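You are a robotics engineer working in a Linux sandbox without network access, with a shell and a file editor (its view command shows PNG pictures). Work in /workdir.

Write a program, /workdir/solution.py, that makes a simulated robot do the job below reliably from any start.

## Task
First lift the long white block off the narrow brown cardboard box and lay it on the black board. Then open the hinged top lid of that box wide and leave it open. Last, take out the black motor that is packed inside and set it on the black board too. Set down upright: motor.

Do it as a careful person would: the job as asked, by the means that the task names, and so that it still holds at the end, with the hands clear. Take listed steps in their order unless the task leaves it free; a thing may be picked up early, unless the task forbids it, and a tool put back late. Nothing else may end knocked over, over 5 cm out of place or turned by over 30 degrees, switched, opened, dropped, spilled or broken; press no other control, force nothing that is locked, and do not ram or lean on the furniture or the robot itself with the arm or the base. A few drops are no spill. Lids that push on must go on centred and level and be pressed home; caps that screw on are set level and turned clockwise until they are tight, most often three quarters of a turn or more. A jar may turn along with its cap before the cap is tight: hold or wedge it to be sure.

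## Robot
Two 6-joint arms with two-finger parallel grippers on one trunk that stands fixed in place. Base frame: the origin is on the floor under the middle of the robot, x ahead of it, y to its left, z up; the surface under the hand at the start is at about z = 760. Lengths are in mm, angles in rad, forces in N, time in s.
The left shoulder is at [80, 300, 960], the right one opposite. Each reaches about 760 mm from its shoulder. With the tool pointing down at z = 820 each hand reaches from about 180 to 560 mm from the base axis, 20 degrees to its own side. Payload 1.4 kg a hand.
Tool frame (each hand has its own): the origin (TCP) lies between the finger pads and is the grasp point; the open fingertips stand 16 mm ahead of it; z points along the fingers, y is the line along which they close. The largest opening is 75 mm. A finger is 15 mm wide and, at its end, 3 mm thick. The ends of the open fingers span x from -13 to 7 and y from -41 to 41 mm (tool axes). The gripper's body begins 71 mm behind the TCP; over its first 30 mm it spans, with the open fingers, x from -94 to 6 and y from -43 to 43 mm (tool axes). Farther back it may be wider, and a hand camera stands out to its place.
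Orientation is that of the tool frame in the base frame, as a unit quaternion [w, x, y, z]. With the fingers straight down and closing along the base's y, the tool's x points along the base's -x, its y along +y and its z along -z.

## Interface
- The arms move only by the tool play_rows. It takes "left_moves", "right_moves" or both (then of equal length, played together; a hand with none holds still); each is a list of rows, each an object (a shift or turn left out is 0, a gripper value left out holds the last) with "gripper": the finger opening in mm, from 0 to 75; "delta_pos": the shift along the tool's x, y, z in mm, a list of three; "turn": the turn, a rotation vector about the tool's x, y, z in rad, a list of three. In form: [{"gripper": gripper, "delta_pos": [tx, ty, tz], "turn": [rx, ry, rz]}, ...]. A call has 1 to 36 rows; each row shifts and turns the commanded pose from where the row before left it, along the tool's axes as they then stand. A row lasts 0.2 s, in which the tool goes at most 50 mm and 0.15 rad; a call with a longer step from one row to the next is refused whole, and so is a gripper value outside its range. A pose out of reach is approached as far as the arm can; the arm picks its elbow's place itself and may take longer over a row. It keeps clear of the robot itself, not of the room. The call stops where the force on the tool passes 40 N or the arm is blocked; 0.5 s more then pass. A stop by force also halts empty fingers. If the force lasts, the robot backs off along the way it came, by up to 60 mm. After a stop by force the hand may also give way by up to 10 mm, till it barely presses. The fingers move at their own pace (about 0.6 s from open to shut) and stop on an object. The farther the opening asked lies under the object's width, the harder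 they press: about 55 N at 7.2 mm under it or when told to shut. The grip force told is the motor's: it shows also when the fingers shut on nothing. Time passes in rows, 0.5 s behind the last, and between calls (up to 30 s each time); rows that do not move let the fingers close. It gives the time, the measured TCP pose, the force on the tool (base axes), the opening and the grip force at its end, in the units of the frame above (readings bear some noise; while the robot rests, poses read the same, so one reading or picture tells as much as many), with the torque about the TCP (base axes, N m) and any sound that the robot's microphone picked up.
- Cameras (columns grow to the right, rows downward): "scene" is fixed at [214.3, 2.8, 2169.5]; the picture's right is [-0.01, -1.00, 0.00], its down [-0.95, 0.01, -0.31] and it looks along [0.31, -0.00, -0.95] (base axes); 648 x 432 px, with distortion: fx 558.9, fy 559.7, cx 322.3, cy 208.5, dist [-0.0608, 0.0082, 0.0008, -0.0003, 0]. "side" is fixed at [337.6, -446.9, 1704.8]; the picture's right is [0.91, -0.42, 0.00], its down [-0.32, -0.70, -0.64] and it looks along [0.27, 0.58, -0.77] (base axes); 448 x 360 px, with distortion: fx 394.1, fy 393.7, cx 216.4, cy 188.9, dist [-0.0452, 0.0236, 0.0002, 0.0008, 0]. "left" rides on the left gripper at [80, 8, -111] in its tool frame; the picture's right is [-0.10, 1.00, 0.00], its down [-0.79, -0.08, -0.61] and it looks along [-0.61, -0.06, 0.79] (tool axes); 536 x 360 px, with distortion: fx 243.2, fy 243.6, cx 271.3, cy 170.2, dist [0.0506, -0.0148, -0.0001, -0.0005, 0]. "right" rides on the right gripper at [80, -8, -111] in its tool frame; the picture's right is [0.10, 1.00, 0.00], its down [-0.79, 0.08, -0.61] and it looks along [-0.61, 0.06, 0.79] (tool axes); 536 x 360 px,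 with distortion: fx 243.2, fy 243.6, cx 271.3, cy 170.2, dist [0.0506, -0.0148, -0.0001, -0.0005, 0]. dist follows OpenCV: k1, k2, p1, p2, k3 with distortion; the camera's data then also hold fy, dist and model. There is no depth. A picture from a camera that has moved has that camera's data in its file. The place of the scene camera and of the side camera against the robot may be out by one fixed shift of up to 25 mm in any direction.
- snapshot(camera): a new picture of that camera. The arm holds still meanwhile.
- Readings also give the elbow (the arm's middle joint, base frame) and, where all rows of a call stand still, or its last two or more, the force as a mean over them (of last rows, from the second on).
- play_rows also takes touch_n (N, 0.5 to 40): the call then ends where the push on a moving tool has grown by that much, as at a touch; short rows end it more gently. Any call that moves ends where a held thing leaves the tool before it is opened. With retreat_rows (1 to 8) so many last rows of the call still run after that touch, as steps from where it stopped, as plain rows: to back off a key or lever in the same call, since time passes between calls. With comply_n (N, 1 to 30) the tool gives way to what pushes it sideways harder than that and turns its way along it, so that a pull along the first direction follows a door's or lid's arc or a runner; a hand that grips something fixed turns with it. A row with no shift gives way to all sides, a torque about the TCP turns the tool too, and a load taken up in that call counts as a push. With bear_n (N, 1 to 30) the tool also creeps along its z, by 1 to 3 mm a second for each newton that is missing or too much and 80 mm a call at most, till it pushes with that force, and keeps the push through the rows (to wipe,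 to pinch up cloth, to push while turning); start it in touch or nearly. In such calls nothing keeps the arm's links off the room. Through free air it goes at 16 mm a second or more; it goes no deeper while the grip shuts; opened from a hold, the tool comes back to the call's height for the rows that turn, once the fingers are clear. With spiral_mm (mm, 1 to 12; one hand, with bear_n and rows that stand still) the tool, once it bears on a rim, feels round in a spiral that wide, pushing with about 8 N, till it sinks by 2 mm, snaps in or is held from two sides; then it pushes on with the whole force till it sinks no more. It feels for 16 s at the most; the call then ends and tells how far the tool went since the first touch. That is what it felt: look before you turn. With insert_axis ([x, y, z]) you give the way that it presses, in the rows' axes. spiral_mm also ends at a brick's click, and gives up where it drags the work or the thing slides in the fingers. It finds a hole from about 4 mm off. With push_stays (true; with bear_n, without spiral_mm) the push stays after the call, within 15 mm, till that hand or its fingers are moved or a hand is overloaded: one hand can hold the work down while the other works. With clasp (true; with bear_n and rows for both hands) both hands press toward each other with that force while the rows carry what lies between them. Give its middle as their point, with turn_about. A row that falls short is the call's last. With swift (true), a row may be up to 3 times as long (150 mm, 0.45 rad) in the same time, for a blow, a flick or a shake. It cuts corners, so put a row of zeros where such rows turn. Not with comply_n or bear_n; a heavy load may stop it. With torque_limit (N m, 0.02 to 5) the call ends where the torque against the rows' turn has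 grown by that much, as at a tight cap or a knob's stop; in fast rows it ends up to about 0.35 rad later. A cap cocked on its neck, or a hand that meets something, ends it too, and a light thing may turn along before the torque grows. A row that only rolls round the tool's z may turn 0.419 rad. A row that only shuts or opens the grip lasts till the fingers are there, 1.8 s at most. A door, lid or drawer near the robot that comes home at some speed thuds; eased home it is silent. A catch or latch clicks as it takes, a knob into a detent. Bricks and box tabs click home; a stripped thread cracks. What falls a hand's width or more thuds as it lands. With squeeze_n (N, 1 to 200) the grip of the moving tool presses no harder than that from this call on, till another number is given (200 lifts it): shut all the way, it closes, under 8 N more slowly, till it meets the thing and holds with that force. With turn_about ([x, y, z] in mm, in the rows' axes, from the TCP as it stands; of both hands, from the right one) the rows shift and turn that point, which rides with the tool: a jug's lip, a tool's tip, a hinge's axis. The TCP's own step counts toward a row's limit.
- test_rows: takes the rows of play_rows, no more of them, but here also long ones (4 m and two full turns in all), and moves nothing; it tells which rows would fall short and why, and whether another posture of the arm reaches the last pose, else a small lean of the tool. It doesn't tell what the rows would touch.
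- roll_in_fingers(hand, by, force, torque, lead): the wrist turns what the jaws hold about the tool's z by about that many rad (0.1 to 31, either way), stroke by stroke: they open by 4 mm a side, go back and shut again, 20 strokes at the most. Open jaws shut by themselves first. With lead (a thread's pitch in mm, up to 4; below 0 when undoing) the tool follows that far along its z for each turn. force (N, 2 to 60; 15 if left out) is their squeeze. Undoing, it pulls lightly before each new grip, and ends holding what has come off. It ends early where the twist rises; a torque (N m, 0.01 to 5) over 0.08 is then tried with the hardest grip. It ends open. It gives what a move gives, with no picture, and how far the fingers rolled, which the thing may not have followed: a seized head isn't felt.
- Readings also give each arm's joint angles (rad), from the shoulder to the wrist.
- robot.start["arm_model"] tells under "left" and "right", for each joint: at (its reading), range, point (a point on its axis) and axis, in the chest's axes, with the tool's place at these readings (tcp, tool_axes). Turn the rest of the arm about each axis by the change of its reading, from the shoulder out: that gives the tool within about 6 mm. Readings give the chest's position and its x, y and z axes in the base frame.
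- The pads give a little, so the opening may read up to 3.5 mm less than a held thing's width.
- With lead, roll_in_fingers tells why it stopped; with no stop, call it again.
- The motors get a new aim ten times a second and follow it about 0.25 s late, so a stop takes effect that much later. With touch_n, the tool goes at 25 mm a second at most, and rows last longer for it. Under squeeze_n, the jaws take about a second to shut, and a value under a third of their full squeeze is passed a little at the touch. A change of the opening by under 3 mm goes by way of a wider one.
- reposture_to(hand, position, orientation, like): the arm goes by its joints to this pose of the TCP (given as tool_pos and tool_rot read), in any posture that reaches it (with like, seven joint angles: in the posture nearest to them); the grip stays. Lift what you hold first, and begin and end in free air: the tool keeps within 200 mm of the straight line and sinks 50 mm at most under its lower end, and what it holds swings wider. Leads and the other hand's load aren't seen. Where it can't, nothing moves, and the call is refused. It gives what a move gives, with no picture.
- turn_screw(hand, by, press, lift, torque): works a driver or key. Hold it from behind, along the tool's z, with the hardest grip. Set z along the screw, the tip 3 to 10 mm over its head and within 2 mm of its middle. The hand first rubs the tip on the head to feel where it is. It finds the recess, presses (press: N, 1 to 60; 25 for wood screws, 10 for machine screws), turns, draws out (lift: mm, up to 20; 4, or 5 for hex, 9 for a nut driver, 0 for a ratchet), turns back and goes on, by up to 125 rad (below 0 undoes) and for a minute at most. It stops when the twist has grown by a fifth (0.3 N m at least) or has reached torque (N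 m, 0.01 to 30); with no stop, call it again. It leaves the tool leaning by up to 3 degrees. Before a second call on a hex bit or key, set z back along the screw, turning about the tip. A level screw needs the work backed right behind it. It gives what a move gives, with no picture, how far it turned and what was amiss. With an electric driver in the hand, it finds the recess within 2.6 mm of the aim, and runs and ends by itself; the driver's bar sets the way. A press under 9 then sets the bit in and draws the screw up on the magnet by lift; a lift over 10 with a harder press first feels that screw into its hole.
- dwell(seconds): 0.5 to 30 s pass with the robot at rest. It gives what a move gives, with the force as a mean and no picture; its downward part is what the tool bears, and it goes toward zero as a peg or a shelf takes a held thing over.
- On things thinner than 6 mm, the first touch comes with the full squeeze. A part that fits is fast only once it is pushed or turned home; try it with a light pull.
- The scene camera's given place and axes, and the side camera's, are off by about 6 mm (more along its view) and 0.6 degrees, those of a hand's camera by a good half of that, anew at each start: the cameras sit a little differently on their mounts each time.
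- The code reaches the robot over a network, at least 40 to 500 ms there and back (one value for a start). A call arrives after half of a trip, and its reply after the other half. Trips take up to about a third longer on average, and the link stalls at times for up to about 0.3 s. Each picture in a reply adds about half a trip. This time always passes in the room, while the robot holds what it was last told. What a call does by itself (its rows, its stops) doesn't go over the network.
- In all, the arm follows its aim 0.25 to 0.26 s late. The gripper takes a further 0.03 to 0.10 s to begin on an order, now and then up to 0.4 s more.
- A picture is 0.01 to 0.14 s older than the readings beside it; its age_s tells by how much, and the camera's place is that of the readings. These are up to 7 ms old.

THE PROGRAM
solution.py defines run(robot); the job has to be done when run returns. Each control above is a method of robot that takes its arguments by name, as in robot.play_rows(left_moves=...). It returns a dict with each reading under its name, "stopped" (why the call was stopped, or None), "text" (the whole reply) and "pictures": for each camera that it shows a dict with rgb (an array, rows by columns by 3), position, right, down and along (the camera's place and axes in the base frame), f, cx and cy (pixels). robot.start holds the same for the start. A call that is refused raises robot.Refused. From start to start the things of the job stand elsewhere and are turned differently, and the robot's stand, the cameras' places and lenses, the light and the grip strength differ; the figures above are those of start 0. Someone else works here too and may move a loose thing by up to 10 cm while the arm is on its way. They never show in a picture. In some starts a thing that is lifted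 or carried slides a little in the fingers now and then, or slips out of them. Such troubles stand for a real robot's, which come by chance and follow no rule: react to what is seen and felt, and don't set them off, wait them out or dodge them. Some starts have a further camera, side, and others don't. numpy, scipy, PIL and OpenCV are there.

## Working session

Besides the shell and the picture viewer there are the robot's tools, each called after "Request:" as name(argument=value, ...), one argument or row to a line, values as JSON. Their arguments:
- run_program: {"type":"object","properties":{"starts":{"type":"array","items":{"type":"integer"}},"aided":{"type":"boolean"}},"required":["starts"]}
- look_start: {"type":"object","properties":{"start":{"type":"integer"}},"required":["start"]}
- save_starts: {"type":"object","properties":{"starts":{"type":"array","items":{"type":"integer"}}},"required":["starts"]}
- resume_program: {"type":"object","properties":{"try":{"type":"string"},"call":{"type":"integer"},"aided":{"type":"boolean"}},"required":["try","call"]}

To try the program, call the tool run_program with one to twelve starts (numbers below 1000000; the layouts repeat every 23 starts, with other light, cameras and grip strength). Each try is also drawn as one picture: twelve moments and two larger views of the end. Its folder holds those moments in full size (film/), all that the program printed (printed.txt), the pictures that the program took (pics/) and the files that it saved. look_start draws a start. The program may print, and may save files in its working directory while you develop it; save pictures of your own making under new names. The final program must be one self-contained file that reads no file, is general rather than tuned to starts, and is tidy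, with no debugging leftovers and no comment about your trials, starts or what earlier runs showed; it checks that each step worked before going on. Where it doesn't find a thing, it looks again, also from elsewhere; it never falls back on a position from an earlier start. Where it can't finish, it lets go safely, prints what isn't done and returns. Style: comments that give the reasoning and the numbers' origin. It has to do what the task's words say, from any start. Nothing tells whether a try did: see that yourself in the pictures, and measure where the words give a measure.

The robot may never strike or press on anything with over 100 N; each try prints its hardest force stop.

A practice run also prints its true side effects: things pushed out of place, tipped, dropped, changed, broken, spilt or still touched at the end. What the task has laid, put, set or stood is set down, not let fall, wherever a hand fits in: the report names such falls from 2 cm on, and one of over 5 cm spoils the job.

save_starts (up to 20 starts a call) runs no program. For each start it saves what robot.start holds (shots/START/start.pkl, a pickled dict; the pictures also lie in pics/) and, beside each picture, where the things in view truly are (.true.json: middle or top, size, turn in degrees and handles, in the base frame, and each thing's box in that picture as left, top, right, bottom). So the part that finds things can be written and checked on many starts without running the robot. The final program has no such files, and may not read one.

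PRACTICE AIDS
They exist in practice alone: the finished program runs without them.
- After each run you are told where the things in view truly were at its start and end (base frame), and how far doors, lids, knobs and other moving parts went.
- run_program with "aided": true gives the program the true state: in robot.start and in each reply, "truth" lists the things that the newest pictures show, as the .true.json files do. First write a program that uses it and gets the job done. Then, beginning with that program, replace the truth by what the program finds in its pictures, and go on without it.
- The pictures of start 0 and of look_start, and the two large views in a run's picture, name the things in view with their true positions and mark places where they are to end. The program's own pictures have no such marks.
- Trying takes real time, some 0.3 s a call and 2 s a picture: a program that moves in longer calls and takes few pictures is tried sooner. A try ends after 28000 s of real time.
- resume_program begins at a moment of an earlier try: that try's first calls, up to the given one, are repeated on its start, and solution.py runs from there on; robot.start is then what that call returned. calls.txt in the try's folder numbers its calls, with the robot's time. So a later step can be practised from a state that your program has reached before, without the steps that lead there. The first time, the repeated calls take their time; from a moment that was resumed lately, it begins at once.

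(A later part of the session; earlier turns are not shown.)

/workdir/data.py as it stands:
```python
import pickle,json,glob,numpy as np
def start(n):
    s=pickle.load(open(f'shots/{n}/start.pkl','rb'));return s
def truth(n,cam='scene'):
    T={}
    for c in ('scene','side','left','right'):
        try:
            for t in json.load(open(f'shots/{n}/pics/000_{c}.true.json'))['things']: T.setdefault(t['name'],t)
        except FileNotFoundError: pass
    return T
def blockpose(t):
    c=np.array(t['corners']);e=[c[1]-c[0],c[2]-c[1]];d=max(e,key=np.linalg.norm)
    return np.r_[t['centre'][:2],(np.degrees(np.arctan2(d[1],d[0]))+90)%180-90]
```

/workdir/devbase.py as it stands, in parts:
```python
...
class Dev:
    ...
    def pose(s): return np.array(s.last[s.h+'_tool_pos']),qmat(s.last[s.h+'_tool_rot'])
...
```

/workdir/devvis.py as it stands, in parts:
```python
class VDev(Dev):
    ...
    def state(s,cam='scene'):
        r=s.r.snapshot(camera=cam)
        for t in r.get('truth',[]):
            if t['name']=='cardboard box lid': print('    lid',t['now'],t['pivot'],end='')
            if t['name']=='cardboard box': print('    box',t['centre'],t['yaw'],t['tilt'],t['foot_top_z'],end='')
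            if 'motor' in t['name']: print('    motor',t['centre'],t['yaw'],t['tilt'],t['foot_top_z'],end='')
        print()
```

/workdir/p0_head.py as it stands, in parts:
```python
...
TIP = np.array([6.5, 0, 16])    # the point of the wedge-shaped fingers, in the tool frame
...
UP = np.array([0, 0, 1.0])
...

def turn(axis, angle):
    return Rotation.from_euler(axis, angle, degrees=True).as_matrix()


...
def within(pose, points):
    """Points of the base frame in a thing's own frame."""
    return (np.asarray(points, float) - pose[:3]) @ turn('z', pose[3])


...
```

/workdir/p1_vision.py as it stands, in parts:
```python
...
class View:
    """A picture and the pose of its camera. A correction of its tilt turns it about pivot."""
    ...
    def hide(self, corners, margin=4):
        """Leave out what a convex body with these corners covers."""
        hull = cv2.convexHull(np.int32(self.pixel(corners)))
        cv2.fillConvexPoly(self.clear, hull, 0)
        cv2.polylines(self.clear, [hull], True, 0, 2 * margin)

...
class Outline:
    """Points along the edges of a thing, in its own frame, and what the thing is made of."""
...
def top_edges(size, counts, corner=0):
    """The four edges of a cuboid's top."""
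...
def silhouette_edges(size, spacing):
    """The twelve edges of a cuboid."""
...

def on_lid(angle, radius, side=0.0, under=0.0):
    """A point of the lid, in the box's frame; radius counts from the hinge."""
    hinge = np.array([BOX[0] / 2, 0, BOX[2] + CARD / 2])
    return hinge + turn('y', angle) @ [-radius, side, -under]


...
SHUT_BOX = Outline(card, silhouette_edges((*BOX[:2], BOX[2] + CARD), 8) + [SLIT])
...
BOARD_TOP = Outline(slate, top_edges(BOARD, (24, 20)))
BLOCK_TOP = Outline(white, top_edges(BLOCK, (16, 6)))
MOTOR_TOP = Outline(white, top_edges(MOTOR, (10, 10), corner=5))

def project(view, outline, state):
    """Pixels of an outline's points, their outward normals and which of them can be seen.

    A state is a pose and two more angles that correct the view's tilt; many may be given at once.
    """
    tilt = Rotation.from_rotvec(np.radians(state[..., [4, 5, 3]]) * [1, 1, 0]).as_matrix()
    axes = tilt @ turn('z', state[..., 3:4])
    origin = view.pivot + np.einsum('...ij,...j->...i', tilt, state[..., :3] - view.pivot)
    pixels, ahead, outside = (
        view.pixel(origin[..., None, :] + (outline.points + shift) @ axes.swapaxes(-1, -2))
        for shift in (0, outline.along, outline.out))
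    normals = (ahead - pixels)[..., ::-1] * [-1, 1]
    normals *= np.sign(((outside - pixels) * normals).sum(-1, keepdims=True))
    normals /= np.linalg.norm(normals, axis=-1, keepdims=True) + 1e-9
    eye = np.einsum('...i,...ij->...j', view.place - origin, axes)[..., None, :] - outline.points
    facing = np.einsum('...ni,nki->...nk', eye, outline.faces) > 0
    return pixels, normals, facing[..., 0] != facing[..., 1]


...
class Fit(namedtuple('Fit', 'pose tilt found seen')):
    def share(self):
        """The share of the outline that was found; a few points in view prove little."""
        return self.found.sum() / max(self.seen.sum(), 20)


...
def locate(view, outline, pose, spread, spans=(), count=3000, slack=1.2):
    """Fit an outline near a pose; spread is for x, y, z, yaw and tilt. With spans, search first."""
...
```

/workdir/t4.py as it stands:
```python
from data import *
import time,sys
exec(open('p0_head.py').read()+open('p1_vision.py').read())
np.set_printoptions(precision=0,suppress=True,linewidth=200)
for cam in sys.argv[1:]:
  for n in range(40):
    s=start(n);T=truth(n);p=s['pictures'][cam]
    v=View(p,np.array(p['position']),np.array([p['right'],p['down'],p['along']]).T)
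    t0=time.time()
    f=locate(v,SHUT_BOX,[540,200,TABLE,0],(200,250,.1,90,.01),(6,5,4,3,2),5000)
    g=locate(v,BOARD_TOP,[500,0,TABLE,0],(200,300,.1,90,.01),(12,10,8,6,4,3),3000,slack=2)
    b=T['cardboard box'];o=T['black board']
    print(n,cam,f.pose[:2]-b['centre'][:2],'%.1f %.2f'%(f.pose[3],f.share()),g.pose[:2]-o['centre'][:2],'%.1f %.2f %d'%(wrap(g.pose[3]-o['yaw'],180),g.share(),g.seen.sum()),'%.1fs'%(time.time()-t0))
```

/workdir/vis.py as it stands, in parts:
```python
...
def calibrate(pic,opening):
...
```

```bash
cd /workdir; python3 - <<'E'
s=open('p1_vision.py').read()
s=s.replace("""    tilt = Rotation.from_rotvec(np.radians(state[..., [4, 5, 3]]) * [1, 1, 0]).as_matrix()
    axes = tilt @ turn('z', state[..., 3:4])
""","""    tilt = spin(state[..., [4, 5, 3]] * [1, 1, 0])
    axes = tilt @ spin(state[..., 3:4] * UP)
""")
open('p1_vision.py','w').write(s)
s=open('p0_head.py').read()
s=s.replace("""def turn(axis, angle):
    return Rotation.from_euler(axis, angle, degrees=True).as_matrix()
""","""def spin(vector):
    return Rotation.from_rotvec(np.radians(vector)).as_matrix()


def turn(axis, angle):
    return spin(angle * np.eye(3)['xyz'.index(axis)])
""")
open('p0_head.py','w').write(s)
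E
python3 t4.py scene
```

```text
0 scene [-12.   8.] 0.1 1.00 [-14.  11.] -0.1 0.97 88 2.7s
1 scene [-9. 21.] 0.9 0.96 [-9. 21.] -0.1 0.94 88 2.9s
2 scene [  2. -11.] 0.6 1.00 [  1. -12.] 0.4 0.98 88 2.7s
3 scene [ 21. -13.] 0.1 0.80 [ 23. -11.] -0.0 1.00 88 2.6s
4 scene [-5. -4.] 0.4 0.98 [-6. -2.] -0.5 1.00 88 2.5s
5 scene [-4.  1.] -1.0 0.75 [-1.  6.] -0.2 0.69 88 2.9s
6 scene [ 7. -2.] -0.6 0.47 [5. 5.] 0.2 0.95 88 2.7s
7 scene [-24.  -9.] 1.2 0.97 [-22.  -7.] 0.5 0.86 88 3.0s
8 scene [ 10. -11.] 0.1 0.86 [ 9. -9.] -0.1 0.94 88 2.8s
9 scene [-24.  -1.] 0.5 0.97 [-23.  -2.] 0.6 0.94 88 2.5s
10 scene [ 1. -3.] 0.0 0.88 [-0. -4.] -0.6 0.88 88 2.7s
11 scene [  9. -13.] 0.3 0.93 [  6. -15.] 0.1 0.99 88 2.7s
12 scene [-6.  8.] 1.0 0.87 [-2.  9.] 0.5 1.00 88 3.1s
13 scene [  9. -10.] 0.4 0.44 [ 10. -10.] -0.2 1.00 88 2.8s
14 scene [13. -5.] -0.9 0.90 [12. -2.] 0.0 1.00 88 2.5s
15 scene [-5. -1.] 0.9 0.85 [-3. -0.] 0.4 0.89 88 2.4s
16 scene [-1.  7.] 1.7 0.96 [3. 8.] 0.5 0.97 88 2.2s
17 scene [-4.  9.] 1.3 0.77 [-4. 11.] 0.2 0.93 88 2.3s
18 scene [12. 10.] 0.8 0.93 [13. 11.] 0.3 0.97 88 2.3s
19 scene [ 0. -3.] 0.2 0.78 [ 5. -2.] 0.2 0.97 88 2.6s
20 scene [-4. -1.] -0.1 0.87 [-5.  0.] 0.8 0.94 88 3.0s
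21 scene [-14.  -6.] 0.4 0.79 [-14.  -6.] -0.5 0.86 88 3.1s
22 scene [-14.  -9.] 1.4 0.83 [-9. -7.] 0.6 1.00 88 3.3s
23 scene [ 2. -5.] 0.8 1.00 [ 4. -2.] 0.5 1.00 88 3.3s
24 scene [ 14. -12.] 0.3 0.88 [ 17. -11.] -0.2 0.98 88 3.2s
25 scene [  4. -10.] -0.1 0.58 [8. 4.] 0.7 0.73 88 2.7s
26 scene [-5. -5.] 0.8 0.73 [-2. -2.] 0.2 0.85 88 3.3s
27 scene [-18.  -1.] -0.3 0.82 [-16.   2.] -0.8 0.99 88 3.2s
28 scene [-1. -9.] 0.5 0.79 [-1. -8.] 0.2 0.94 88 3.2s
29 scene [-20.  13.] 1.1 0.88 [-15.  16.] 1.0 0.97 88 2.8s
30 scene [-21.   0.] -0.0 0.69 [-23.   4.] -0.0 0.94 88 3.0s
31 scene [ 1. -5.] -0.0 0.58 [1. 6.] 0.2 1.00 88 2.8s
32 scene [-13. -12.] 0.7 0.84 [ -9. -13.] 0.9 0.77 88 3.1s
33 scene [10. 14.] 0.6 0.95 [ 8. 16.] -0.3 0.92 88 3.4s
34 scene [ 6. 15.] -0.1 0.69 [11. 20.] 0.4 0.97 88 2.6s
35 scene [-11.  -5.] -0.3 0.87 [-13.  -4.] -0.4 0.90 88 2.3s
36 scene [13.  6.] 0.4 0.87 [15.  8.] -0.2 0.95 88 2.6s
37 scene [  2. -16.] 0.1 0.81 [  3. -15.] 0.5 1.00 88 2.6s
38 scene [ -9. -23.] 0.9 0.69 [ -5. -12.] 0.0 0.76 88 2.3s
39 scene [2. 5.] 0.5 0.84 [ 4. 10.] -0.1 1.00 88 2.4s
```

```bash
cd /workdir; python3 t4.py side | awk '{printf "%s | ", $0; if (NR%2==0) print ""}' | tr -s ' ' | sed 's/side//g'; cat > p2_arm.py <<'E'
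# ---------------------------------------------------------------------------- the arm

def attitude(yaw, lean):
    """Tool axes for fingers that point down, then lean forward by lean toward yaw."""
    return turn('z', yaw) @ turn('y', -lean) @ np.diag([-1.0, 1, -1])


def gripper_parts(opening):
    """Corners of the two fingers and the body, in the tool frame, from their outline on camera."""
    finger = np.array([(7, 0, 16), (7, 3, 16), (0, 0, 16), (-13, 0, -2), (-62, 0, -62), (7, 7, -18),
                       (7, 25, -56), (7, 25, -68), (7, 0, -68), (-40, 25, -68)], float)
    finger[:, 1] += opening / 2
    body = np.array([(x, y, z) for x in (7, -60) for y in (-46, 46) for z in (-62, -110)], float)
    return finger, finger * [1, -1, 1], body


def find_mount(picture, place, axes, opening):
    """The hand camera's true place and axes in the tool frame, or None if the fingers don't fit.

    It sits up to 8 mm from its given place. Against a light background four points of the dark
    fingers stand out: both tips, and the outermost corner of each finger's root.
    """
    marks = np.array([(6.5, 1.5, 16), (6.5, -1.5, 16), (5, 23.3, -67.2), (6.4, -24.5, -59.2)])
    marks[:, 1] += np.sign(marks[:, 1]) * opening / 2
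    view = View(picture, place, axes)
    grey = cv2.GaussianBlur(view.rgb.mean(2), (0, 0), 0.6)
    zoom, found = 4, []
    # For each: the way it sticks out, half the window that an 8 mm shift needs, and a percentile
    # of that window which is sure to be background.
    windows = ((0, -1), 22, 50), ((0, -1), 22, 50), ((1, -0.1), 45, 70), ((-1, -0.1), 45, 70)
    for pixel, (way, half, light) in zip(view.pixel(marks), windows):
        left, top = np.maximum(np.int32(pixel) - half, 0)
        window = cv2.resize(grey[top:top + 2 * half, left:left + 2 * half], None, fx=zoom, fy=zoom,
                            interpolation=cv2.INTER_CUBIC)
        dark = np.uint8(window <= np.percentile(window, [2, light]).mean())
        _, labels, stats, _ = cv2.connectedComponentsWithStats(dark)
        finger = np.argwhere(labels == 1 + stats[1:, cv2.CC_STAT_AREA].argmax())[:, ::-1]
        finger = (finger + 0.5) / zoom - 0.5 + [left, top]
        found.append(finger[finger @ way > (finger @ way).max() - 0.6].mean(0))

    def misfit(change):
        view.place, view.axes = place + change[:3], spin(change[3:]) @ axes
        # The given axes are good to about a third of a degree.
        return np.r_[(view.pixel(marks) - found).ravel(), change[:3] / 12, change[3:] / 0.7]

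    best = least_squares(misfit, np.zeros(6), loss='soft_l1', f_scale=0.5).x
    return (view.place, view.axes) if np.abs(misfit(best)[:8]).max() < 2.5 else None


class Arm:
    """The left arm, steered by the point midway between its fingertips."""

    def __init__(self, robot):
        self.robot, self.reading = robot, robot.start
        # How the hand is truly turned against its reading; this stays much the same in the tool
        # frame from pose to pose, so the pictures of the box can measure it.
        self.twist = np.eye(3)
        picture = robot.start['pictures']['left']
        self.mount = ((picture['position'] - self.tcp) @ self.axes,
                      self.axes.T @ camera_axes(picture))
        self.model = {key: np.array(value) for key, value in robot.start['arm_model']['left'].items()
                      if key in ('at', 'range', 'point', 'axis', 'tcp', 'tool_axes')}
        self.chest = np.array(robot.start['chest position'])
        self.shoulder = self.chest + self.model['point'][0]

    @property
    def tcp(self):
        return np.array(self.reading['left_tool_pos'])

    @property
    def axes(self):
        w, x, y, z = self.reading['left_tool_rot']
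        return Rotation.from_quat([x, y, z, w]).as_matrix() @ self.twist

    @property
    def tip(self):
        return self.tcp + self.axes @ TIP

    @property
    def opening(self):
        return self.reading['left_opening']

    def reaches(self, tip, axes):
        """Whether the arm's model gets there with every joint 0.06 rad short of its stops."""
        model = self.model
        free = np.nonzero(np.ptp(model['range'], axis=1) > 0.2)[0]
        low, high = (model['range'][free] + [0.06, -0.06]).T

        def miss(angles):
            turns = Rotation.from_rotvec(model['axis'][free] * (angles - model['at'][free])[:, None])
            place, frame = model['tcp'], model['tool_axes'].T @ self.twist
            for point, matrix in zip(model['point'][free][::-1], turns.as_matrix()[::-1]):
                place, frame = point + matrix @ (place - point), matrix @ frame
            return np.r_[self.chest + place + frame @ TIP - tip, 200 * (frame - axes).ravel()]

        first = np.clip(model['at'][free], low + 0.01, high - 0.01)
        return least_squares(miss, first, bounds=(low, high), ftol=1e-3, max_nfev=25).cost < 0.5

    def play(self, rows, **options):
        self.reading = self.robot.play_rows(left_moves=rows, **options)
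        return not self.reading['stopped']

    def move(self, tip, axes=None, pace=30, opening=None):
        """Go straight there at pace mm a row. False if the call was stopped.

        The rows count from the measured pose, so each move also makes up for what the soft joints
        left over from the last.
        """
        start = self.axes
        axes = start if axes is None else axes
        shift = tip - axes @ TIP - self.tcp
        swing = Rotation.from_matrix(self.twist @ start.T @ axes @ self.twist.T).as_rotvec()
        count = int(np.ceil(max(np.linalg.norm(shift) / pace, np.linalg.norm(swing) / 0.11, 1)))
        rows = []
        for i in range(count):
            frame = start @ self.twist.T @ spin(np.degrees(swing) * i / count)
            rows.append({'delta_pos': (shift @ frame / count).tolist(),
                         'turn': (swing / count).tolist()})
        if opening is not None:
            rows[0]['gripper'] = opening
        return all(self.play(rows[i:i + 36]) for i in range(0, count, 36))

    def grip(self, opening, squeeze=200):
        self.play([{'gripper': opening}], squeeze_n=squeeze)

    def view(self):
        picture = self.robot.snapshot(camera='left')['pictures']['left']
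        place, axes = self.mount
        view = View(picture, self.tcp + self.axes @ place, self.axes @ axes, self.tcp)
        for part in gripper_parts(self.opening):
            view.hide(self.tcp + part @ self.axes.T)
        return view

    def straighten(self, change):
        """Take over that the hand is truly turned by this much more, about the base's axes."""
        self.twist = self.twist @ self.axes.T @ spin(change) @ self.axes


def camera_axes(picture):
    """The given axes are rounded; this makes them square again."""
    u, _, v = np.linalg.svd(np.array([picture['right'], picture['down'], picture['along']]).T)
    return u @ v


E
cat > off.py <<'E'
from data import *
import time,sys,types
exec(open('p0_head.py').read()+open('p1_vision.py').read()+open('p2_arm.py').read())
np.set_printoptions(precision=1,suppress=True,linewidth=200)
class Fake:
    def __init__(s,n): s.start=start(n)
    def snapshot(s,camera): return s.r
def load(arm,f):
    r,l=pickle.load(open(f,'rb'));arm.robot.r=r;arm.reading=l;return arm.view()
def overlay(im,view,outline,fit):
    px,_,_=project(view,outline,np.r_[fit.pose,fit.tilt])
    for q,a,g in zip(px,fit.seen,fit.found):
        if a: cv2.circle(im,tuple(np.int32(q*16)),14,(0,200,0) if g else (0,0,255),-1,cv2.LINE_AA,4)
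def bgr(v): return np.ascontiguousarray(v.rgb[:,:,::-1].astype(np.uint8))
E
cat > t5.py <<'E'
from off import *
rows=[]
for n in (0,3,5,8):
    arm=Arm(Fake(n));fs=sorted(glob.glob(f'runs/006_start{n}/snap*'));T=truth(n)
    if n==0: print(arm.model,arm.mount)
    load(arm,fs[0]);m=find_mount(arm.robot.r['pictures']['left'],*arm.mount,arm.opening);print(n,arm.mount[0],m[0]);arm.mount=m
    box=np.r_[T['cardboard box']['centre'][:2],760,0];bt=blockpose(T['white block']);row=[];box0=box.copy()
    for k,f in enumerate(fs[4:9]):
        v=load(arm,f);t0=time.time()
        fit=locate(v,SHUT_BOX,box,(50,50,12,10,7),(12,10,8,6,5,4,3)) if k==0 else locate(v,SHUT_BOX,box,(5,5,4,1.5,1.2))
        im=bgr(v);overlay(im,v,SHUT_BOX,fit)
        box=fit.pose.copy();arm.straighten(-np.r_[fit.tilt,0])
        if k==0:
            arm.straighten(-UP*box[3]);box=np.r_[arm.tcp+turn('z',-box[3])@(box[:3]-arm.tcp),0]
        v=arm.view()
        b=locate(v,BLOCK_TOP,box+[0,0,115,0],(100,50,.5,90,.1),(8,6,5,4,3,2))
        overlay(im,v,BLOCK_TOP,b)
        o=T['black board'];g=locate(v,BOARD_TOP,np.r_[o['centre'][:2],box[2],o['yaw']],(110,110,.5,30,.1),(16,12,8,6,4),slack=2.5);overlay(im,v,BOARD_TOP,g)
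        print('  box',box,np.degrees(Rotation.from_matrix(arm.twist).as_rotvec()),'%.2f'%fit.share(),'block',np.r_[within(box,b.pose[:3])[:2]+box0[:2],b.pose[3]-box[3]]-bt,'%.2f'%b.share(),'board',g.pose-np.r_[o['centre'][:2],760,o['yaw']],'%.2f'%g.share(),g.seen.sum(),'%.1f'%(time.time()-t0))
        if k in(0,3,4):row.append(im[::-1,::-1])
    rows.append(np.hstack(row))
cv2.imwrite('v/a.png',np.vstack(rows))
t0=time.time();print([arm.reaches(np.array([635,150,878.]),attitude(0,t)) for t in (20,25,30,35,40)],time.time()-t0)
E
python3 t5.py
```

```text
0  [-16. -2.] 0.1 0.95 [-17. -4.] 0.2 0.93 68 2.4s | 1  [ 1. 18.] 0.0 0.62 [ 1. 22.] 0.0 0.68 88 2.6s | 
2  [14. -8.] -0.8 0.86 [16. -6.] -0.6 0.82 88 2.5s | 3  [ 0. -18.] -1.0 0.76 [ 1. -14.] -0.3 0.93 88 3.0s | 
4  [ -9. -14.] 0.2 0.82 [-8. -9.] 0.2 0.86 88 3.0s | 5  [ -2. -12.] -3.0 0.57 [ 1. -7.] -0.2 0.77 88 2.7s | 
6  [ 7. -13.] 0.3 0.87 [ 9. -9.] 0.6 0.89 88 2.6s | 7  [-7. -4.] 0.4 0.87 [-5. -7.] 0.0 0.92 88 2.6s | 
8  [-0. -9.] 0.5 0.72 [ 1. -6.] -0.1 0.90 88 2.8s | 9  [-18. -6.] -0.7 0.84 [-16. -5.] -0.1 0.77 88 2.8s | 
10  [14. 11.] 0.3 0.58 [10. 14.] 0.0 0.84 88 3.0s | 11  [-9. -6.] -1.5 0.78 [-10. -11.] 0.6 0.90 81 2.8s | 
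12  [-3. 15.] 0.4 0.81 [-4. 18.] -0.5 0.62 88 2.8s | 13  [ 3. -15.] -0.6 0.87 [ 3. -13.] -0.3 0.91 88 2.4s | 
14  [ 10. -17.] -1.4 0.78 [ 11. -14.] 0.6 0.89 88 3.1s | 15  [11. -6.] 0.2 0.87 [11. -6.] 0.3 0.90 88 3.2s | 
16  [ -2. -11.] 1.3 0.82 [-2. -4.] -0.3 0.90 88 2.8s | 17  [-6. -0.] -1.3 0.56 [-6. 5.] -0.5 0.75 88 2.5s | 
18  [-6. 9.] -0.9 0.61 [-0. 8.] 1.0 0.94 88 2.6s | 19  [ 5. 19.] -7.8 0.66 [1. 7.] 0.5 0.80 88 2.5s | 
20  [6. 1.] -0.6 0.86 [8. 6.] -0.1 0.83 88 2.6s | 21  [ 2. 14.] -0.2 0.77 [ 4. 21.] -0.0 0.80 88 3.0s | 
22  [ -0. -20.] 0.7 0.86 [ -0. -19.] 0.1 0.92 88 2.7s | 23  [11. 18.] 0.3 0.67 [13. 25.] 0.5 0.82 88 2.5s | 
24  [ -2. -23.] -1.3 0.78 [ -1. -18.] -0.4 0.93 88 2.8s | 25  [-3. 4.] -0.2 0.80 [-5. 4.] -0.2 0.60 88 2.2s | 
26  [ 8. -6.] 0.8 0.79 [ 7. -6.] -0.6 1.00 88 2.3s | 27  [-8. 2.] -0.6 0.87 [-6. 3.] -0.0 0.91 88 2.4s | 
28  [-13. -2.] -1.8 0.79 [-11. -1.] -0.2 0.78 88 2.5s | 29  [-2. 16.] -0.5 0.63 [-1. 26.] 0.7 1.00 88 2.4s | 
30  [-12. 6.] 0.4 0.88 [-12. 9.] -0.2 0.74 88 2.2s | 31  [11. -7.] -0.3 0.85 [ 9. -6.] -0.4 0.82 88 2.2s | 
32  [ -4. -19.] -1.0 0.52 [ 4. -22.] -0.4 0.78 88 2.2s | 33  [ 16. -14.] -0.0 0.87 [ 18. -11.] 0.1 0.84 88 2.3s | 
34  [-5. 2.] -2.1 0.75 [-10. -3.] 1.3 0.81 88 2.5s | 35  [14. -1.] 0.2 0.87 [14. -3.] -0.6 0.81 88 2.8s | 
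36  [-2. 0.] 0.1 0.86 [ 2. -3.] 0.2 0.83 88 2.5s | 37  [ -2. -17.] -0.3 0.84 [ 0. -16.] 0.5 0.89 88 2.9s | 
38  [-0. -9.] 0.3 0.87 [ 0. -7.] 0.4 0.89 88 3.0s | 39  [-9. 17.] 0.6 0.62 [-9. 20.] -0.2 0.66 88 2.4s | 
{'at': array([ 0. ,  0.5,  0. ,  1.6,  1. ,  1.6, -0. ]), 'range': array([[-2.6,  3. ],
       [-1.5,  2.1],
       [ 0. ,  0. ],
       [ 0. ,  3.1],
       [-1.5,  1.5],
       [ 0. ,  3.1],
       [-2.1,  2.1]]), 'point': array([[ 60. , 300. , -40.9],
       [ 80. , 299.9,   0. ],
       [ 80. , 299.9,   0. ],
       [198. , 299.2, 236.2],
       [440.4, 297.9, 166.5],
       [480.4, 297.7,  92.8],
       [441.2, 298.3,  57.2]]), 'axis': array([[ 0.,  0., -1.],
       [ 0.,  1.,  0.],
       [ 0.,  0.,  0.],
       [ 0.,  1.,  0.],
       [ 0.,  1.,  0.],
       [ 1., -0.,  0.],
       [-0., -0.,  1.]]), 'tcp': array([398.1, 300.2, -74.1]), 'tool_axes': array([[-1.,  0., -0.],
       [ 0.,  1.,  0.],
       [ 0.,  0., -1.]])} (array([  80.9,    8.2, -111.2]), array([[-0.1, -0.8, -0.6],
       [ 1. , -0.1, -0.1],
       [-0. , -0.6,  0.8]]))
0 [  80.9    8.2 -111.2] [  87.3   11.3 -113.1]
  box [593.9 156.6 758.8   0. ] [-4.4  2.   5.4] 0.98 block [-3.8 -2.2  1.2] 0.55 board [ 3.1 -2.3 -1.1 -0. ] 1.00 41 2.8
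  box [594.5 159.9 758.4   0.4] [-4.   2.3  5.3] 0.95 block [-4.6 -4.3 -0. ] 0.50 board [ 4.7  0.3 -1.3  0.5] 0.97 39 1.0
  box [595.2 160.5 760.6   0.4] [-4.   2.6  5.4] 0.91 block [-3.2  0.9 -0.1] 0.84 board [ 7.8 -8.8  0.5  0.7] 0.78 32 1.0
  box [593.6 157.4 759.9   0.1] [-4.2  2.5  5.5] 0.92 block [-4.1  0.8 -0.4] 0.95 board [ 2.4 -2.3 -0.1  0.2] 0.81 36 1.1
  box [591.1 155.1 762.5   0.2] [-4.5  2.9  5.5] 0.95 block [-2.6  0.7  0.4] 0.89 board [ 1.2 -3.8  2.1  0. ] 1.00 64 1.0
3 [  80.1    8.  -111.3] [  78.2    6.9 -104.6]
  box [594.1 162.4 752.8   0. ] [ 2.1 -3.9  0.3] 0.95 block [-2.5 -0.2 -0.2] 1.00 board [ 3.6  2.9 -7.2 -0.4] 1.00 38 3.0
  box [595.4 163.  753.3   0.3] [ 2.1 -3.3  0.3] 0.92 block [-2.5 -0.2 -0.2] 1.00 board [ 5.6  2.7 -6.7 -0.2] 1.00 32 1.2
  box [595.1 162.9 751.4   0.4] [ 2.1 -3.   0.2] 0.87 block [-1.5 -0.1 -0.1] 1.00 board [ 6.2  2.3 -8.6  0. ] 1.00 24 1.2
  box [595.3 161.1 751.7  -0.1] [ 1.9 -3.2  0.4] 0.93 block [-4.1 -0.5  0. ] 0.98 board [ 2.7  1.8 -8.3 -0.4] 1.00 32 1.3
  box [592.9 168.2 748.7   0.1] [ 0.9 -4.7  0.6] 0.94 block [-2.6 -0.8  0. ] 0.98 board [ -0.3   7.5 -11.4  -0.2] 1.00 52 1.1
5 [  81.     8.  -111.5] [  76.8    6.6 -105.9]
  box [594.  208.5 758.3   0. ] [-0.8 -0.  -1.3] 0.94 block [-4.4 -3.5  1.9] 0.55 board [  0.9 -10.3  -1.9   1.1] 0.93 42 3.0
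  box [594.6 210.4 757.6   0.1] [-0.5  0.3 -1.4] 0.91 block [-2.5  0.5  0.5] 0.93 board [ -2.2 -11.   -2.5   2.2] 0.95 37 1.4
  box [594.4 211.5 758.5   0.5] [-0.5  0.6 -1.4] 0.81 block [-2.6  0.4  0. ] 0.98 board [ -3.  -19.7  -1.5   2.3] 0.97 33 1.3
  box [594.7 208.  758.2   0.1] [-0.7  0.6 -1.3] 0.88 block [-4.2  0.8 -0.1] 0.95 board [ -3.3 -34.   -1.8   1.5] 0.80 35 1.2
  box [594.3 205.5 754.7  -0.1] [ 0.1 -0.  -1.5] 0.86 block [-2.2  1.   1. ] 0.82 board [ 0.9 -7.  -4.7  0.1] 1.00 69 1.3
8 [  80.     7.9 -111.1] [  80.6    7.1 -107.2]
  box [592.5 160.  758.8   0. ] [-0.9 -1.5  0.1] 0.91 block [-13.4   3.3  -0.4] 0.48 board [ 2.6  1.1 -1.2 -0.1] 1.00 38 3.0
  box [593.5 162.6 758.1   0.2] [-0.7 -1.3 -0. ] 0.86 block [-7.1  7.1 -0.7] 0.43 board [ 4.6  3.3 -1.9  0.1] 0.97 34 1.2
  box [594.3 163.5 758.2   0.3] [-0.8 -1.   0.1] 0.75 block [27.4 20.1 -6. ] 0.43 board [ 5.1  4.1 -1.8  0.1] 1.00 25 1.2
  box [592.4 159.9 757.4  -0.2] [-1.  -0.7  0.1] 0.79 block [ -6.8   7.1 -11.4] 0.41 board [-2.2  1.6 -2.6  0.3] 1.00 33 1.1
  box [593.9 162.7 757.8   0. ] [-1.5 -0.8  0.3] 0.87 block [-3.6 -1.  -0. ] 0.86 board [-1.3  3.5 -2.1  0. ] 1.00 70 1.2
[np.False_, np.False_, np.False_, np.True_, np.True_] 0.11814427375793457
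```

View /workdir/v/a.png

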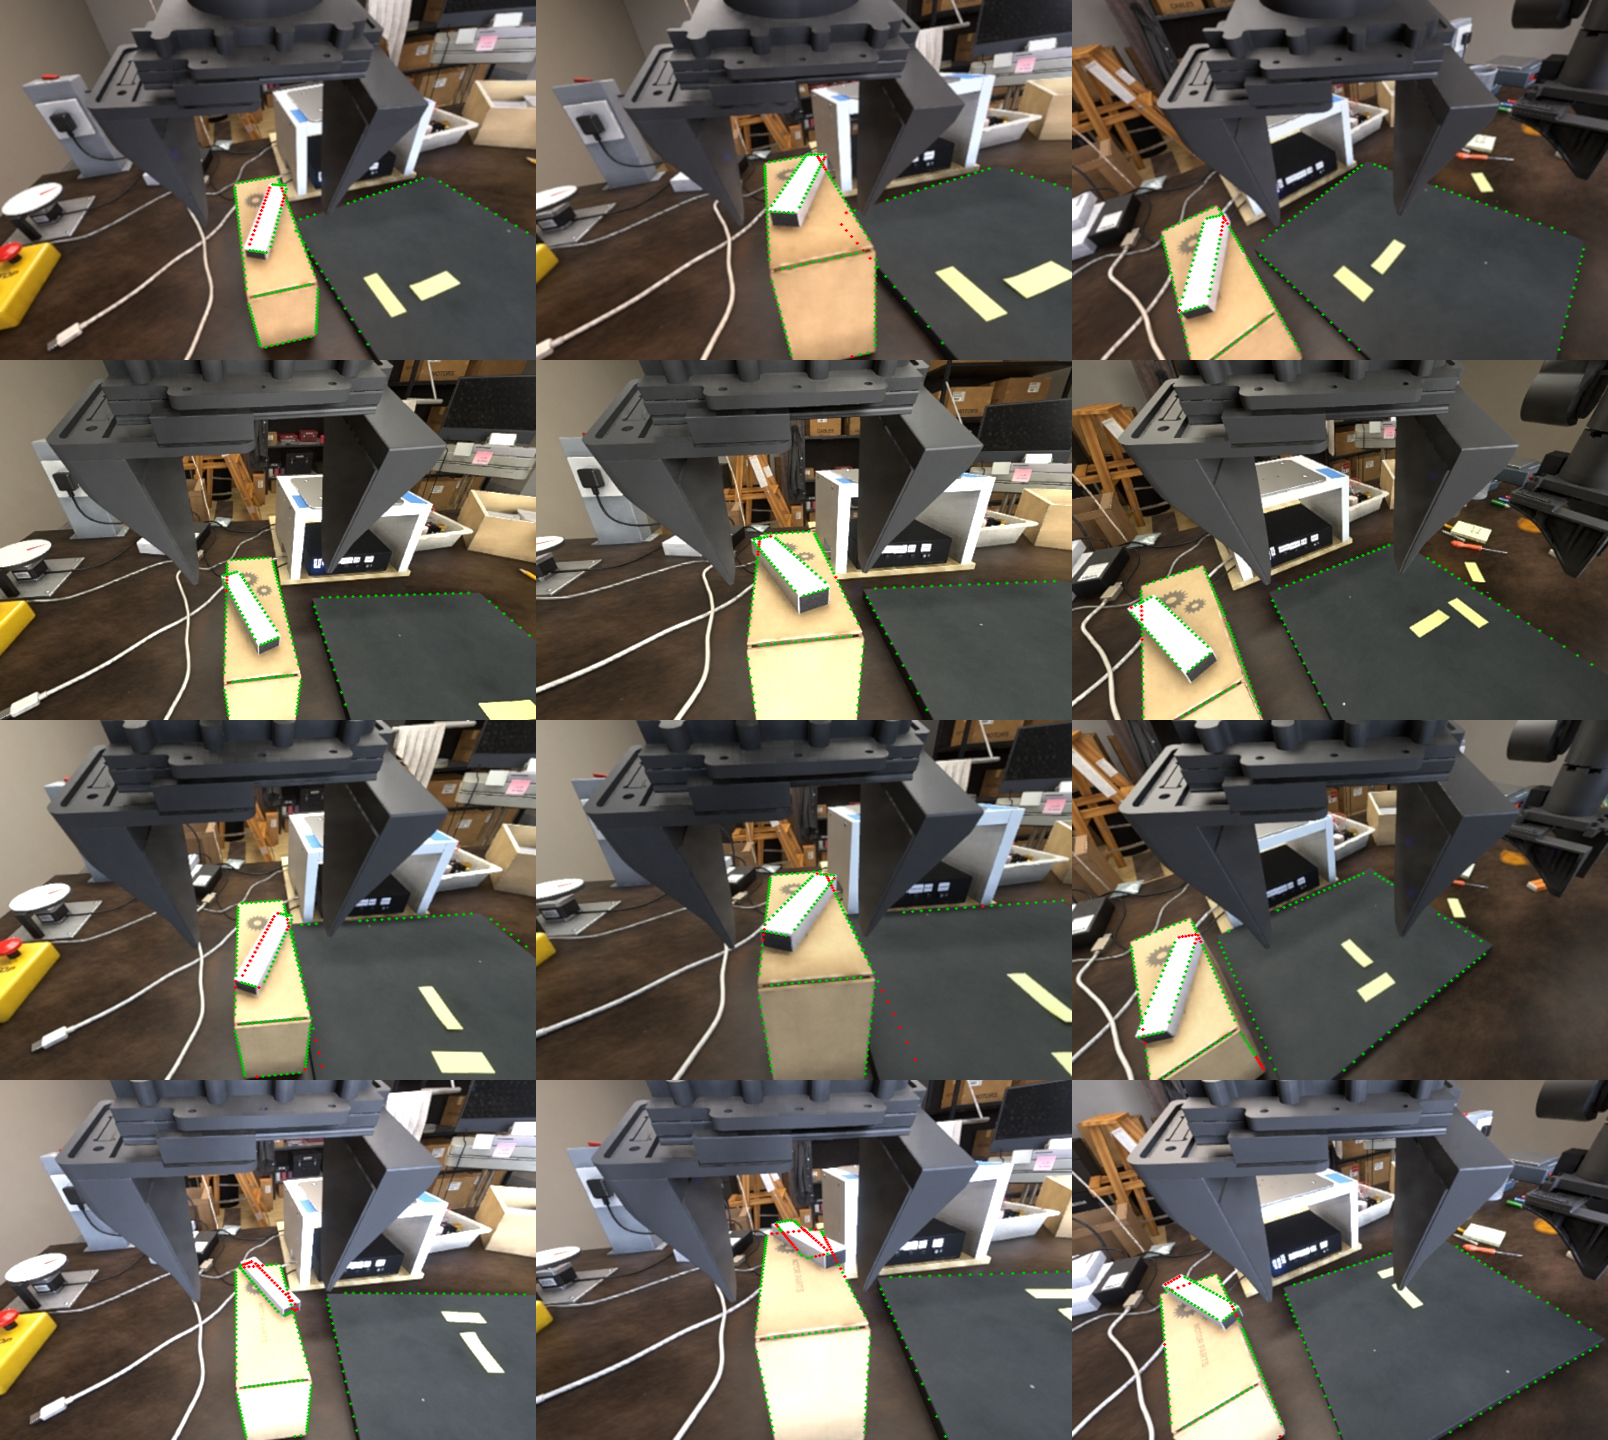

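```bash
cd /workdir; grep -h mount runs/*/printed.txt; cat > t6.py <<'E'
from off import *
import vis
for n in (0,3,5,8):
    arm=Arm(Fake(n));fs=sorted(glob.glob(f'runs/006_start{n}/snap*'))
    m0=arm.mount
    for f in fs[:3]:
        load(arm,f);p=arm.robot.r['pictures']['left']
        m=find_mount(p,*m0,arm.opening);o=vis.calibrate(p,arm.opening)
        print(n,arm.opening,m and (m[0],np.degrees(Rotation.from_matrix(m[1]@vis.R0.T).as_rotvec())),o[0],np.degrees(Rotation.from_matrix(o[1]@vis.R0.T).as_rotvec()),round(o[2],1),np.degrees(Rotation.from_matrix(m0[1]@vis.R0.T).as_rotvec()))
E
python3 t6.py
```

```text
mount [  84.13    8.35 -115.43] 0.552336196789156
0 75.0 (array([  87.3,   11.3, -113.1]), array([ 1. , -1.4, -0.2])) [  84.4    9.1 -115.6] [-0.1 -0.2  0. ] 0.3 [-0.  0. -0.]
0 50.1 None [  86.1    9.5 -114.5] [ 0.3 -0.9 -0.3] 5.4 [-0.  0. -0.]
0 25.2 None [ 88.1   3.  -91.6] [-3.6 -6.5  0.2] 5.6 [-0.  0. -0.]
3 74.8 (array([  78.2,    6.9, -104.6]), array([0.2, 0.1, 0.1])) [  78.3    6.6 -104.6] [0.1 0.1 0. ] 0.3 [0.1 0.  0.1]
3 49.8 (array([  77.7,    6.6, -105.4]), array([-0.2,  0.4,  0.3])) [  77.8    6.4 -105.4] [-0.3  0.4  0.2] 0.9 [0.1 0.  0.1]
3 25.2 None [ 75.6   2.4 -97.5] [ 0.1 -0.3 -0.5] 14.4 [0.1 0.  0.1]
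5 74.9 (array([  76.8,    6.6, -105.9]), array([-0.1, -0. ,  0.1])) [  76.8    6.6 -105.8] [-0.1 -0.   0.1] 0.3 [-0.1  0.1  0. ]
5 49.8 (array([  76.4,    6.4, -105.8]), array([-0.1,  0.1, -0. ])) [  76.4    6.4 -105.7] [-0.1  0.1 -0. ] 0.4 [-0.1  0.1  0. ]
5 25.0 None [ 73.4   2.1 -98. ] [ 0.1 -0.3 -0.5] 14.6 [-0.1  0.1  0. ]
8 74.9 (array([  80.6,    7.1, -107.2]), array([-0.2,  0.3,  0.1])) [  80.6    7.1 -107.2] [-0.2  0.3  0.1] 1.0 [ 0.1  0.  -0. ]
8 50.1 (array([  80.6,    7.5, -107.3]), array([-0.2,  0.4,  0.3])) [  80.6    7.4 -107.3] [-0.2  0.4  0.3] 1.0 [ 0.1  0.  -0. ]
8 25.2 None [ 77.7   2.7 -99. ] [ 0.1 -0.2 -0.7] 13.1 [ 0.1  0.  -0. ]
```

```bash
cd /workdir; python3 - <<'E'
s=open('p1_vision.py').read()
s=s.replace("""BLOCK_TOP = Outline(white, top_edges(BLOCK, (16, 6)))
""","""BLOCK_SIDES = Outline(white, sleeve_edges(BLOCK))
""")
s=s.replace('''def on_lid(''','''def sleeve_edges(size):
    """Where the block's white sides end: at its silhouette, and at its dark end faces."""
    edges = silhouette_edges(size, 4)
    for i, edge in enumerate(edges):
        if edge.out[0]:
            edges[i] = edge._replace(out=edge.out * [1, 0, 0], faces=np.multiply(edge.faces, [0, 1, 1]))
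        else:
            edges[i] = edge._replace(count=16)
    return edges


def on_lid(''')
open('p1_vision.py','w').write(s)
E
sed -i 's/BLOCK_TOP/BLOCK_SIDES/g; s/if n==0: print(arm.model,arm.mount)/pass/' t5.py; python3 t5.py | sed 's/.*block/block/; s/board.*//' | paste - - - - - -
cat > t7.py <<'E'
from off import *
src=open('p2_arm.py').read().replace("    best = least_squares(misfit","    global FOUND;FOUND=found\n    best = least_squares(misfit").replace("    return (view.place, view.axes) if","    print(misfit(best))\n    return (view.place, view.axes) if")
exec(src)
ims=[]
for n,k in ((0,0),(0,1),(8,0)):
    arm=Arm(Fake(n));fs=sorted(glob.glob(f'runs/006_start{n}/snap*'))
    v=load(arm,fs[k]);find_mount(arm.robot.r['pictures']['left'],*arm.mount,arm.opening);im=bgr(v)
    for q in FOUND: cv2.circle(im,tuple(np.int32(q*16)),30,(0,0,255),1,cv2.LINE_AA,4)
    ims.append(im[::-1,::-1])
cv2.imwrite('v/a.png',np.hstack(ims))
E
python3 t7.py
```

```text
0 [  80.9    8.2 -111.2] [  87.3   11.3 -113.1]	block [-2.5  0.9 -0.4] 1.00 	block [-2.6  0.6 -0.5] 0.94 	block [-3.4  0.7 -0.2] 1.00 	block [-3.9  0.9 -0.3] 1.00 	block [-2.5  0.5 -0.2] 1.00 
3 [  80.1    8.  -111.3] [  78.2    6.9 -104.6]	block [-1.6 -1.7 -0.7] 0.69 	block [-1.8 -1.1 -0.7] 0.75 	block [-1.3 -0.4 -0.2] 0.98 	block [-3.2 -1.   0.1] 0.90 	block [-2.4 -1.3  0.2] 0.96 
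5 [  81.     8.  -111.5] [  76.8    6.6 -105.9]	block [-2.5  0.7  0.1] 1.00 	block [-2.5  0.5  0.1] 1.00 	block [-2.5  0.5  0.1] 1.00 	block [-3.7  0.7  0.1] 1.00 	block [-1.6  0.4  0.3] 0.96 
8 [  80.     7.9 -111.1] [  80.6    7.1 -107.2]	block [-3.2 -1.1 -0.1] 1.00 	block [-3.1 -0.9  0. ] 0.98 	block [-2.5 -0.9 -0.2] 0.88 	block [-4.  -0.6 -0. ] 0.92 	block [-3.2 -1.3  0.2] 0.92 
[np.False_, np.False_, np.False_, np.True_, np.True_] 0.07175946235656738					
[ 0.6  1.1  0.5 -0.2 -0.1 -0.9 -0.4  0.5  0.5  0.3 -0.2  1.5 -2.  -0.2]
[ 0.6  1.   0.4 -0.2 -0.1 -5.5 -0.4  0.7  0.4  0.1 -0.3  0.5 -1.3 -0.5]
[-1.  -0.2 -0.5  0.   0.2  0.3  0.3 -0.3  0.1 -0.1  0.3 -0.3  0.4  0.2]
```

View /workdir/v/a.png

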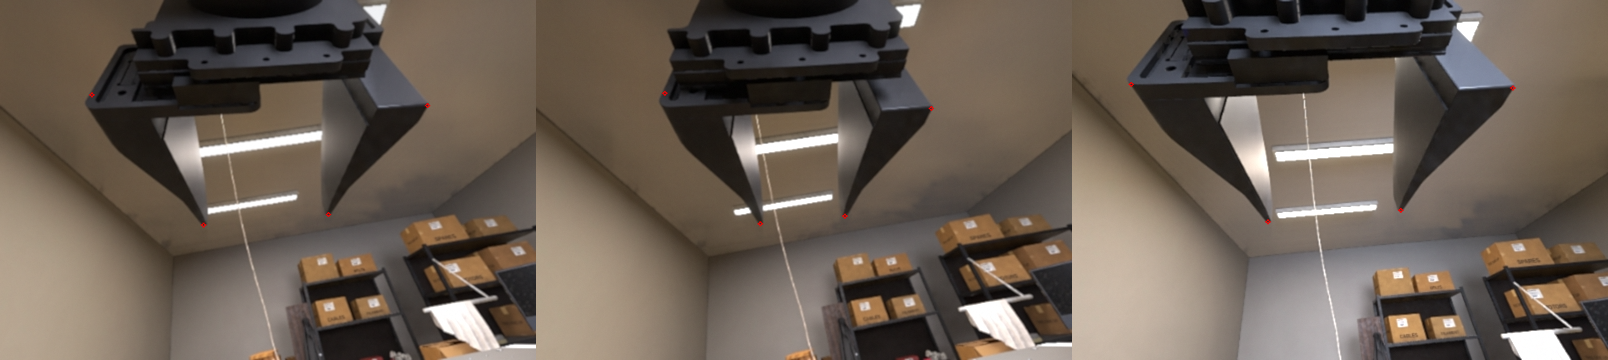

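```bash
cd /workdir; python3 - <<'E'
s=open('p2_arm.py').read()
s=s.replace("""        # The given axes are good to about a third of a degree.
        return np.r_[(view.pixel(marks) - found).ravel(), change[:3] / 12, change[3:] / 0.7]

    best = least_squares(misfit, np.zeros(6), loss='soft_l1', f_scale=0.5).x
    return (view.place, view.axes) if np.abs(misfit(best)[:8]).max() < 2.5 else None
""","""        # The third corner is blunt and says little about its row. The last two terms weigh the
        # given mount (6 mm, 0.35 degrees) against marks that are good to half a pixel.
        gaps = (view.pixel(marks) - found).ravel() * [1, 1, 1, 1, 1, 0.15, 1, 1]
        return np.r_[gaps, change[:3] / 12, change[3:] / 0.7]

    best = least_squares(misfit, np.zeros(6)).x
    return (view.place, view.axes) if np.abs(misfit(best)).max() < 1.8 else None
""")
open('p2_arm.py','w').write(s)
E
python3 t6.py | grep -v ' 25\.'; cat > t8.py <<'E'
from off import *
arm=Arm(Fake(0))
def least(p,yaw=0):
    for t in range(0,95,2):
        if arm.reaches(np.array(p,float),attitude(yaw,t)): return t
for y in (160,210):
    print(y,'block',[(x,yaw,z,least([x,y-15,z],yaw)) for x in (560,635) for yaw in (-25,25) for z in (878,915)])
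    print(y,'motor',[(x,z,least([x,y,z])) for x,z in ((591,814),(591,880),(591,910),(560,950),(540,950),(512,873),(533,957))])
    B=np.array([591,y,760,0.]);print(y,'arc',[(a,r,least(at(B,on_lid(a,r)))) for a,r in ((20,165),(45,160),(60,155),(75,150),(90,145),(105,140),(120,130),(132,118),(140,110),(144,108),(140,125))])
for t in (24,35):
  print('lean',t)
  for x in range(660,340,-40):
    print(x,[''.join('#' if arm.reaches(np.array([x,y,840.]),attitude(np.degrees(np.arctan2(y-300,x-60))+d,t)) else '.' for d in (-30,0,30,60)) for y in range(100,-200,-50)])
E
python3 t8.py
```

```text
0 75.0 (array([  85.8,   10.3, -115. ]), array([ 0.3, -0.7, -0. ])) [  84.4    9.1 -115.6] [-0.1 -0.2  0. ] 0.3 [-0.  0. -0.]
0 50.1 (array([  85.2,    9.6, -115.6]), array([ 0.1, -0.4,  0. ])) [  86.1    9.5 -114.5] [ 0.3 -0.9 -0.3] 5.4 [-0.  0. -0.]
3 74.8 (array([  78.1,    6.7, -104.8]), array([0. , 0.2, 0.1])) [  78.3    6.6 -104.6] [0.1 0.1 0. ] 0.3 [0.1 0.  0.1]
3 49.8 (array([  78.3,    6.7, -104.7]), array([0.1, 0.1, 0.1])) [  77.8    6.4 -105.4] [-0.3  0.4  0.2] 0.9 [0.1 0.  0.1]
5 74.9 (array([  76.7,    6.5, -106. ]), array([-0.1,  0. ,  0.1])) [  76.8    6.6 -105.8] [-0.1 -0.   0.1] 0.3 [-0.1  0.1  0. ]
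5 49.8 (array([  76.2,    6.3, -106.1]), array([-0.2,  0.2,  0.1])) [  76.4    6.4 -105.7] [-0.1  0.1 -0. ] 0.4 [-0.1  0.1  0. ]
8 74.9 (array([  81.1,    7.6, -106.5]), array([0.2, 0. , 0.1])) [  80.6    7.1 -107.2] [-0.2  0.3  0.1] 1.0 [ 0.1  0.  -0. ]
8 50.1 (array([  81.2,    7.6, -106.5]), array([0.2, 0. , 0.1])) [  80.6    7.4 -107.3] [-0.2  0.4  0.3] 1.0 [ 0.1  0.  -0. ]
160 block [(560, -25, 878, 16), (560, -25, 915, 20), (560, 25, 878, 18), (560, 25, 915, 22), (635, -25, 878, 32), (635, -25, 915, 34), (635, 25, 878, 38), (635, 25, 915, 40)]
160 motor [(591, 814, 18), (591, 880, 22), (591, 910, 24), (560, 950, 22), (540, 950, 18), (512, 873, 6), (533, 957, 18)]
160 arc [(20, 165, 16), (45, 160, 30), (60, 155, 40), (75, 150, 48), (90, 145, 54), (105, 140, 60), (120, 130, 66), (132, 118, 66), (140, 110, 66), (144, 108, 66), (140, 125, 70)]
210 block [(560, -25, 878, 14), (560, -25, 915, 16), (560, 25, 878, 14), (560, 25, 915, 18), (635, -25, 878, 30), (635, -25, 915, 32), (635, 25, 878, 32), (635, 25, 915, 36)]
210 motor [(591, 814, 16), (591, 880, 20), (591, 910, 22), (560, 950, 20), (540, 950, 16), (512, 873, 2), (533, 957, 16)]
210 arc [(20, 165, 12), (45, 160, 28), (60, 155, 36), (75, 150, 46), (90, 145, 52), (105, 140, 58), (120, 130, 62), (132, 118, 64), (140, 110, 64), (144, 108, 64), (140, 125, 68)]
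lean 24
660 ['....', '....', '....', '....', '....', '....']
620 ['....', '....', '....', '....', '....', '....']
580 ['###.', '.#..', '....', '....', '....', '....']
540 ['####', '####', '###.', '....', '....', '....']
500 ['####', '####', '####', '###.', '....', '....']
460 ['####', '####', '####', '####', '###.', '....']
420 ['####', '####', '####', '####', '####', '.#..']
380 ['####', '####', '####', '####', '####', '###.']
lean 35
660 ['....', '....', '....', '....', '....', '....']
620 ['###.', '###.', '....', '....', '....', '....']
580 ['####', '###.', '###.', '.#..', '....', '....']
540 ['####', '####', '####', '###.', '.#..', '....']
500 ['####', '####', '####', '####', '###.', '.#..']
460 ['####', '####', '####', '####', '####', '###.']
420 ['####', '####', '####', '####', '####', '###.']
380 ['####', '####', '####', '####', '####', '####']
```

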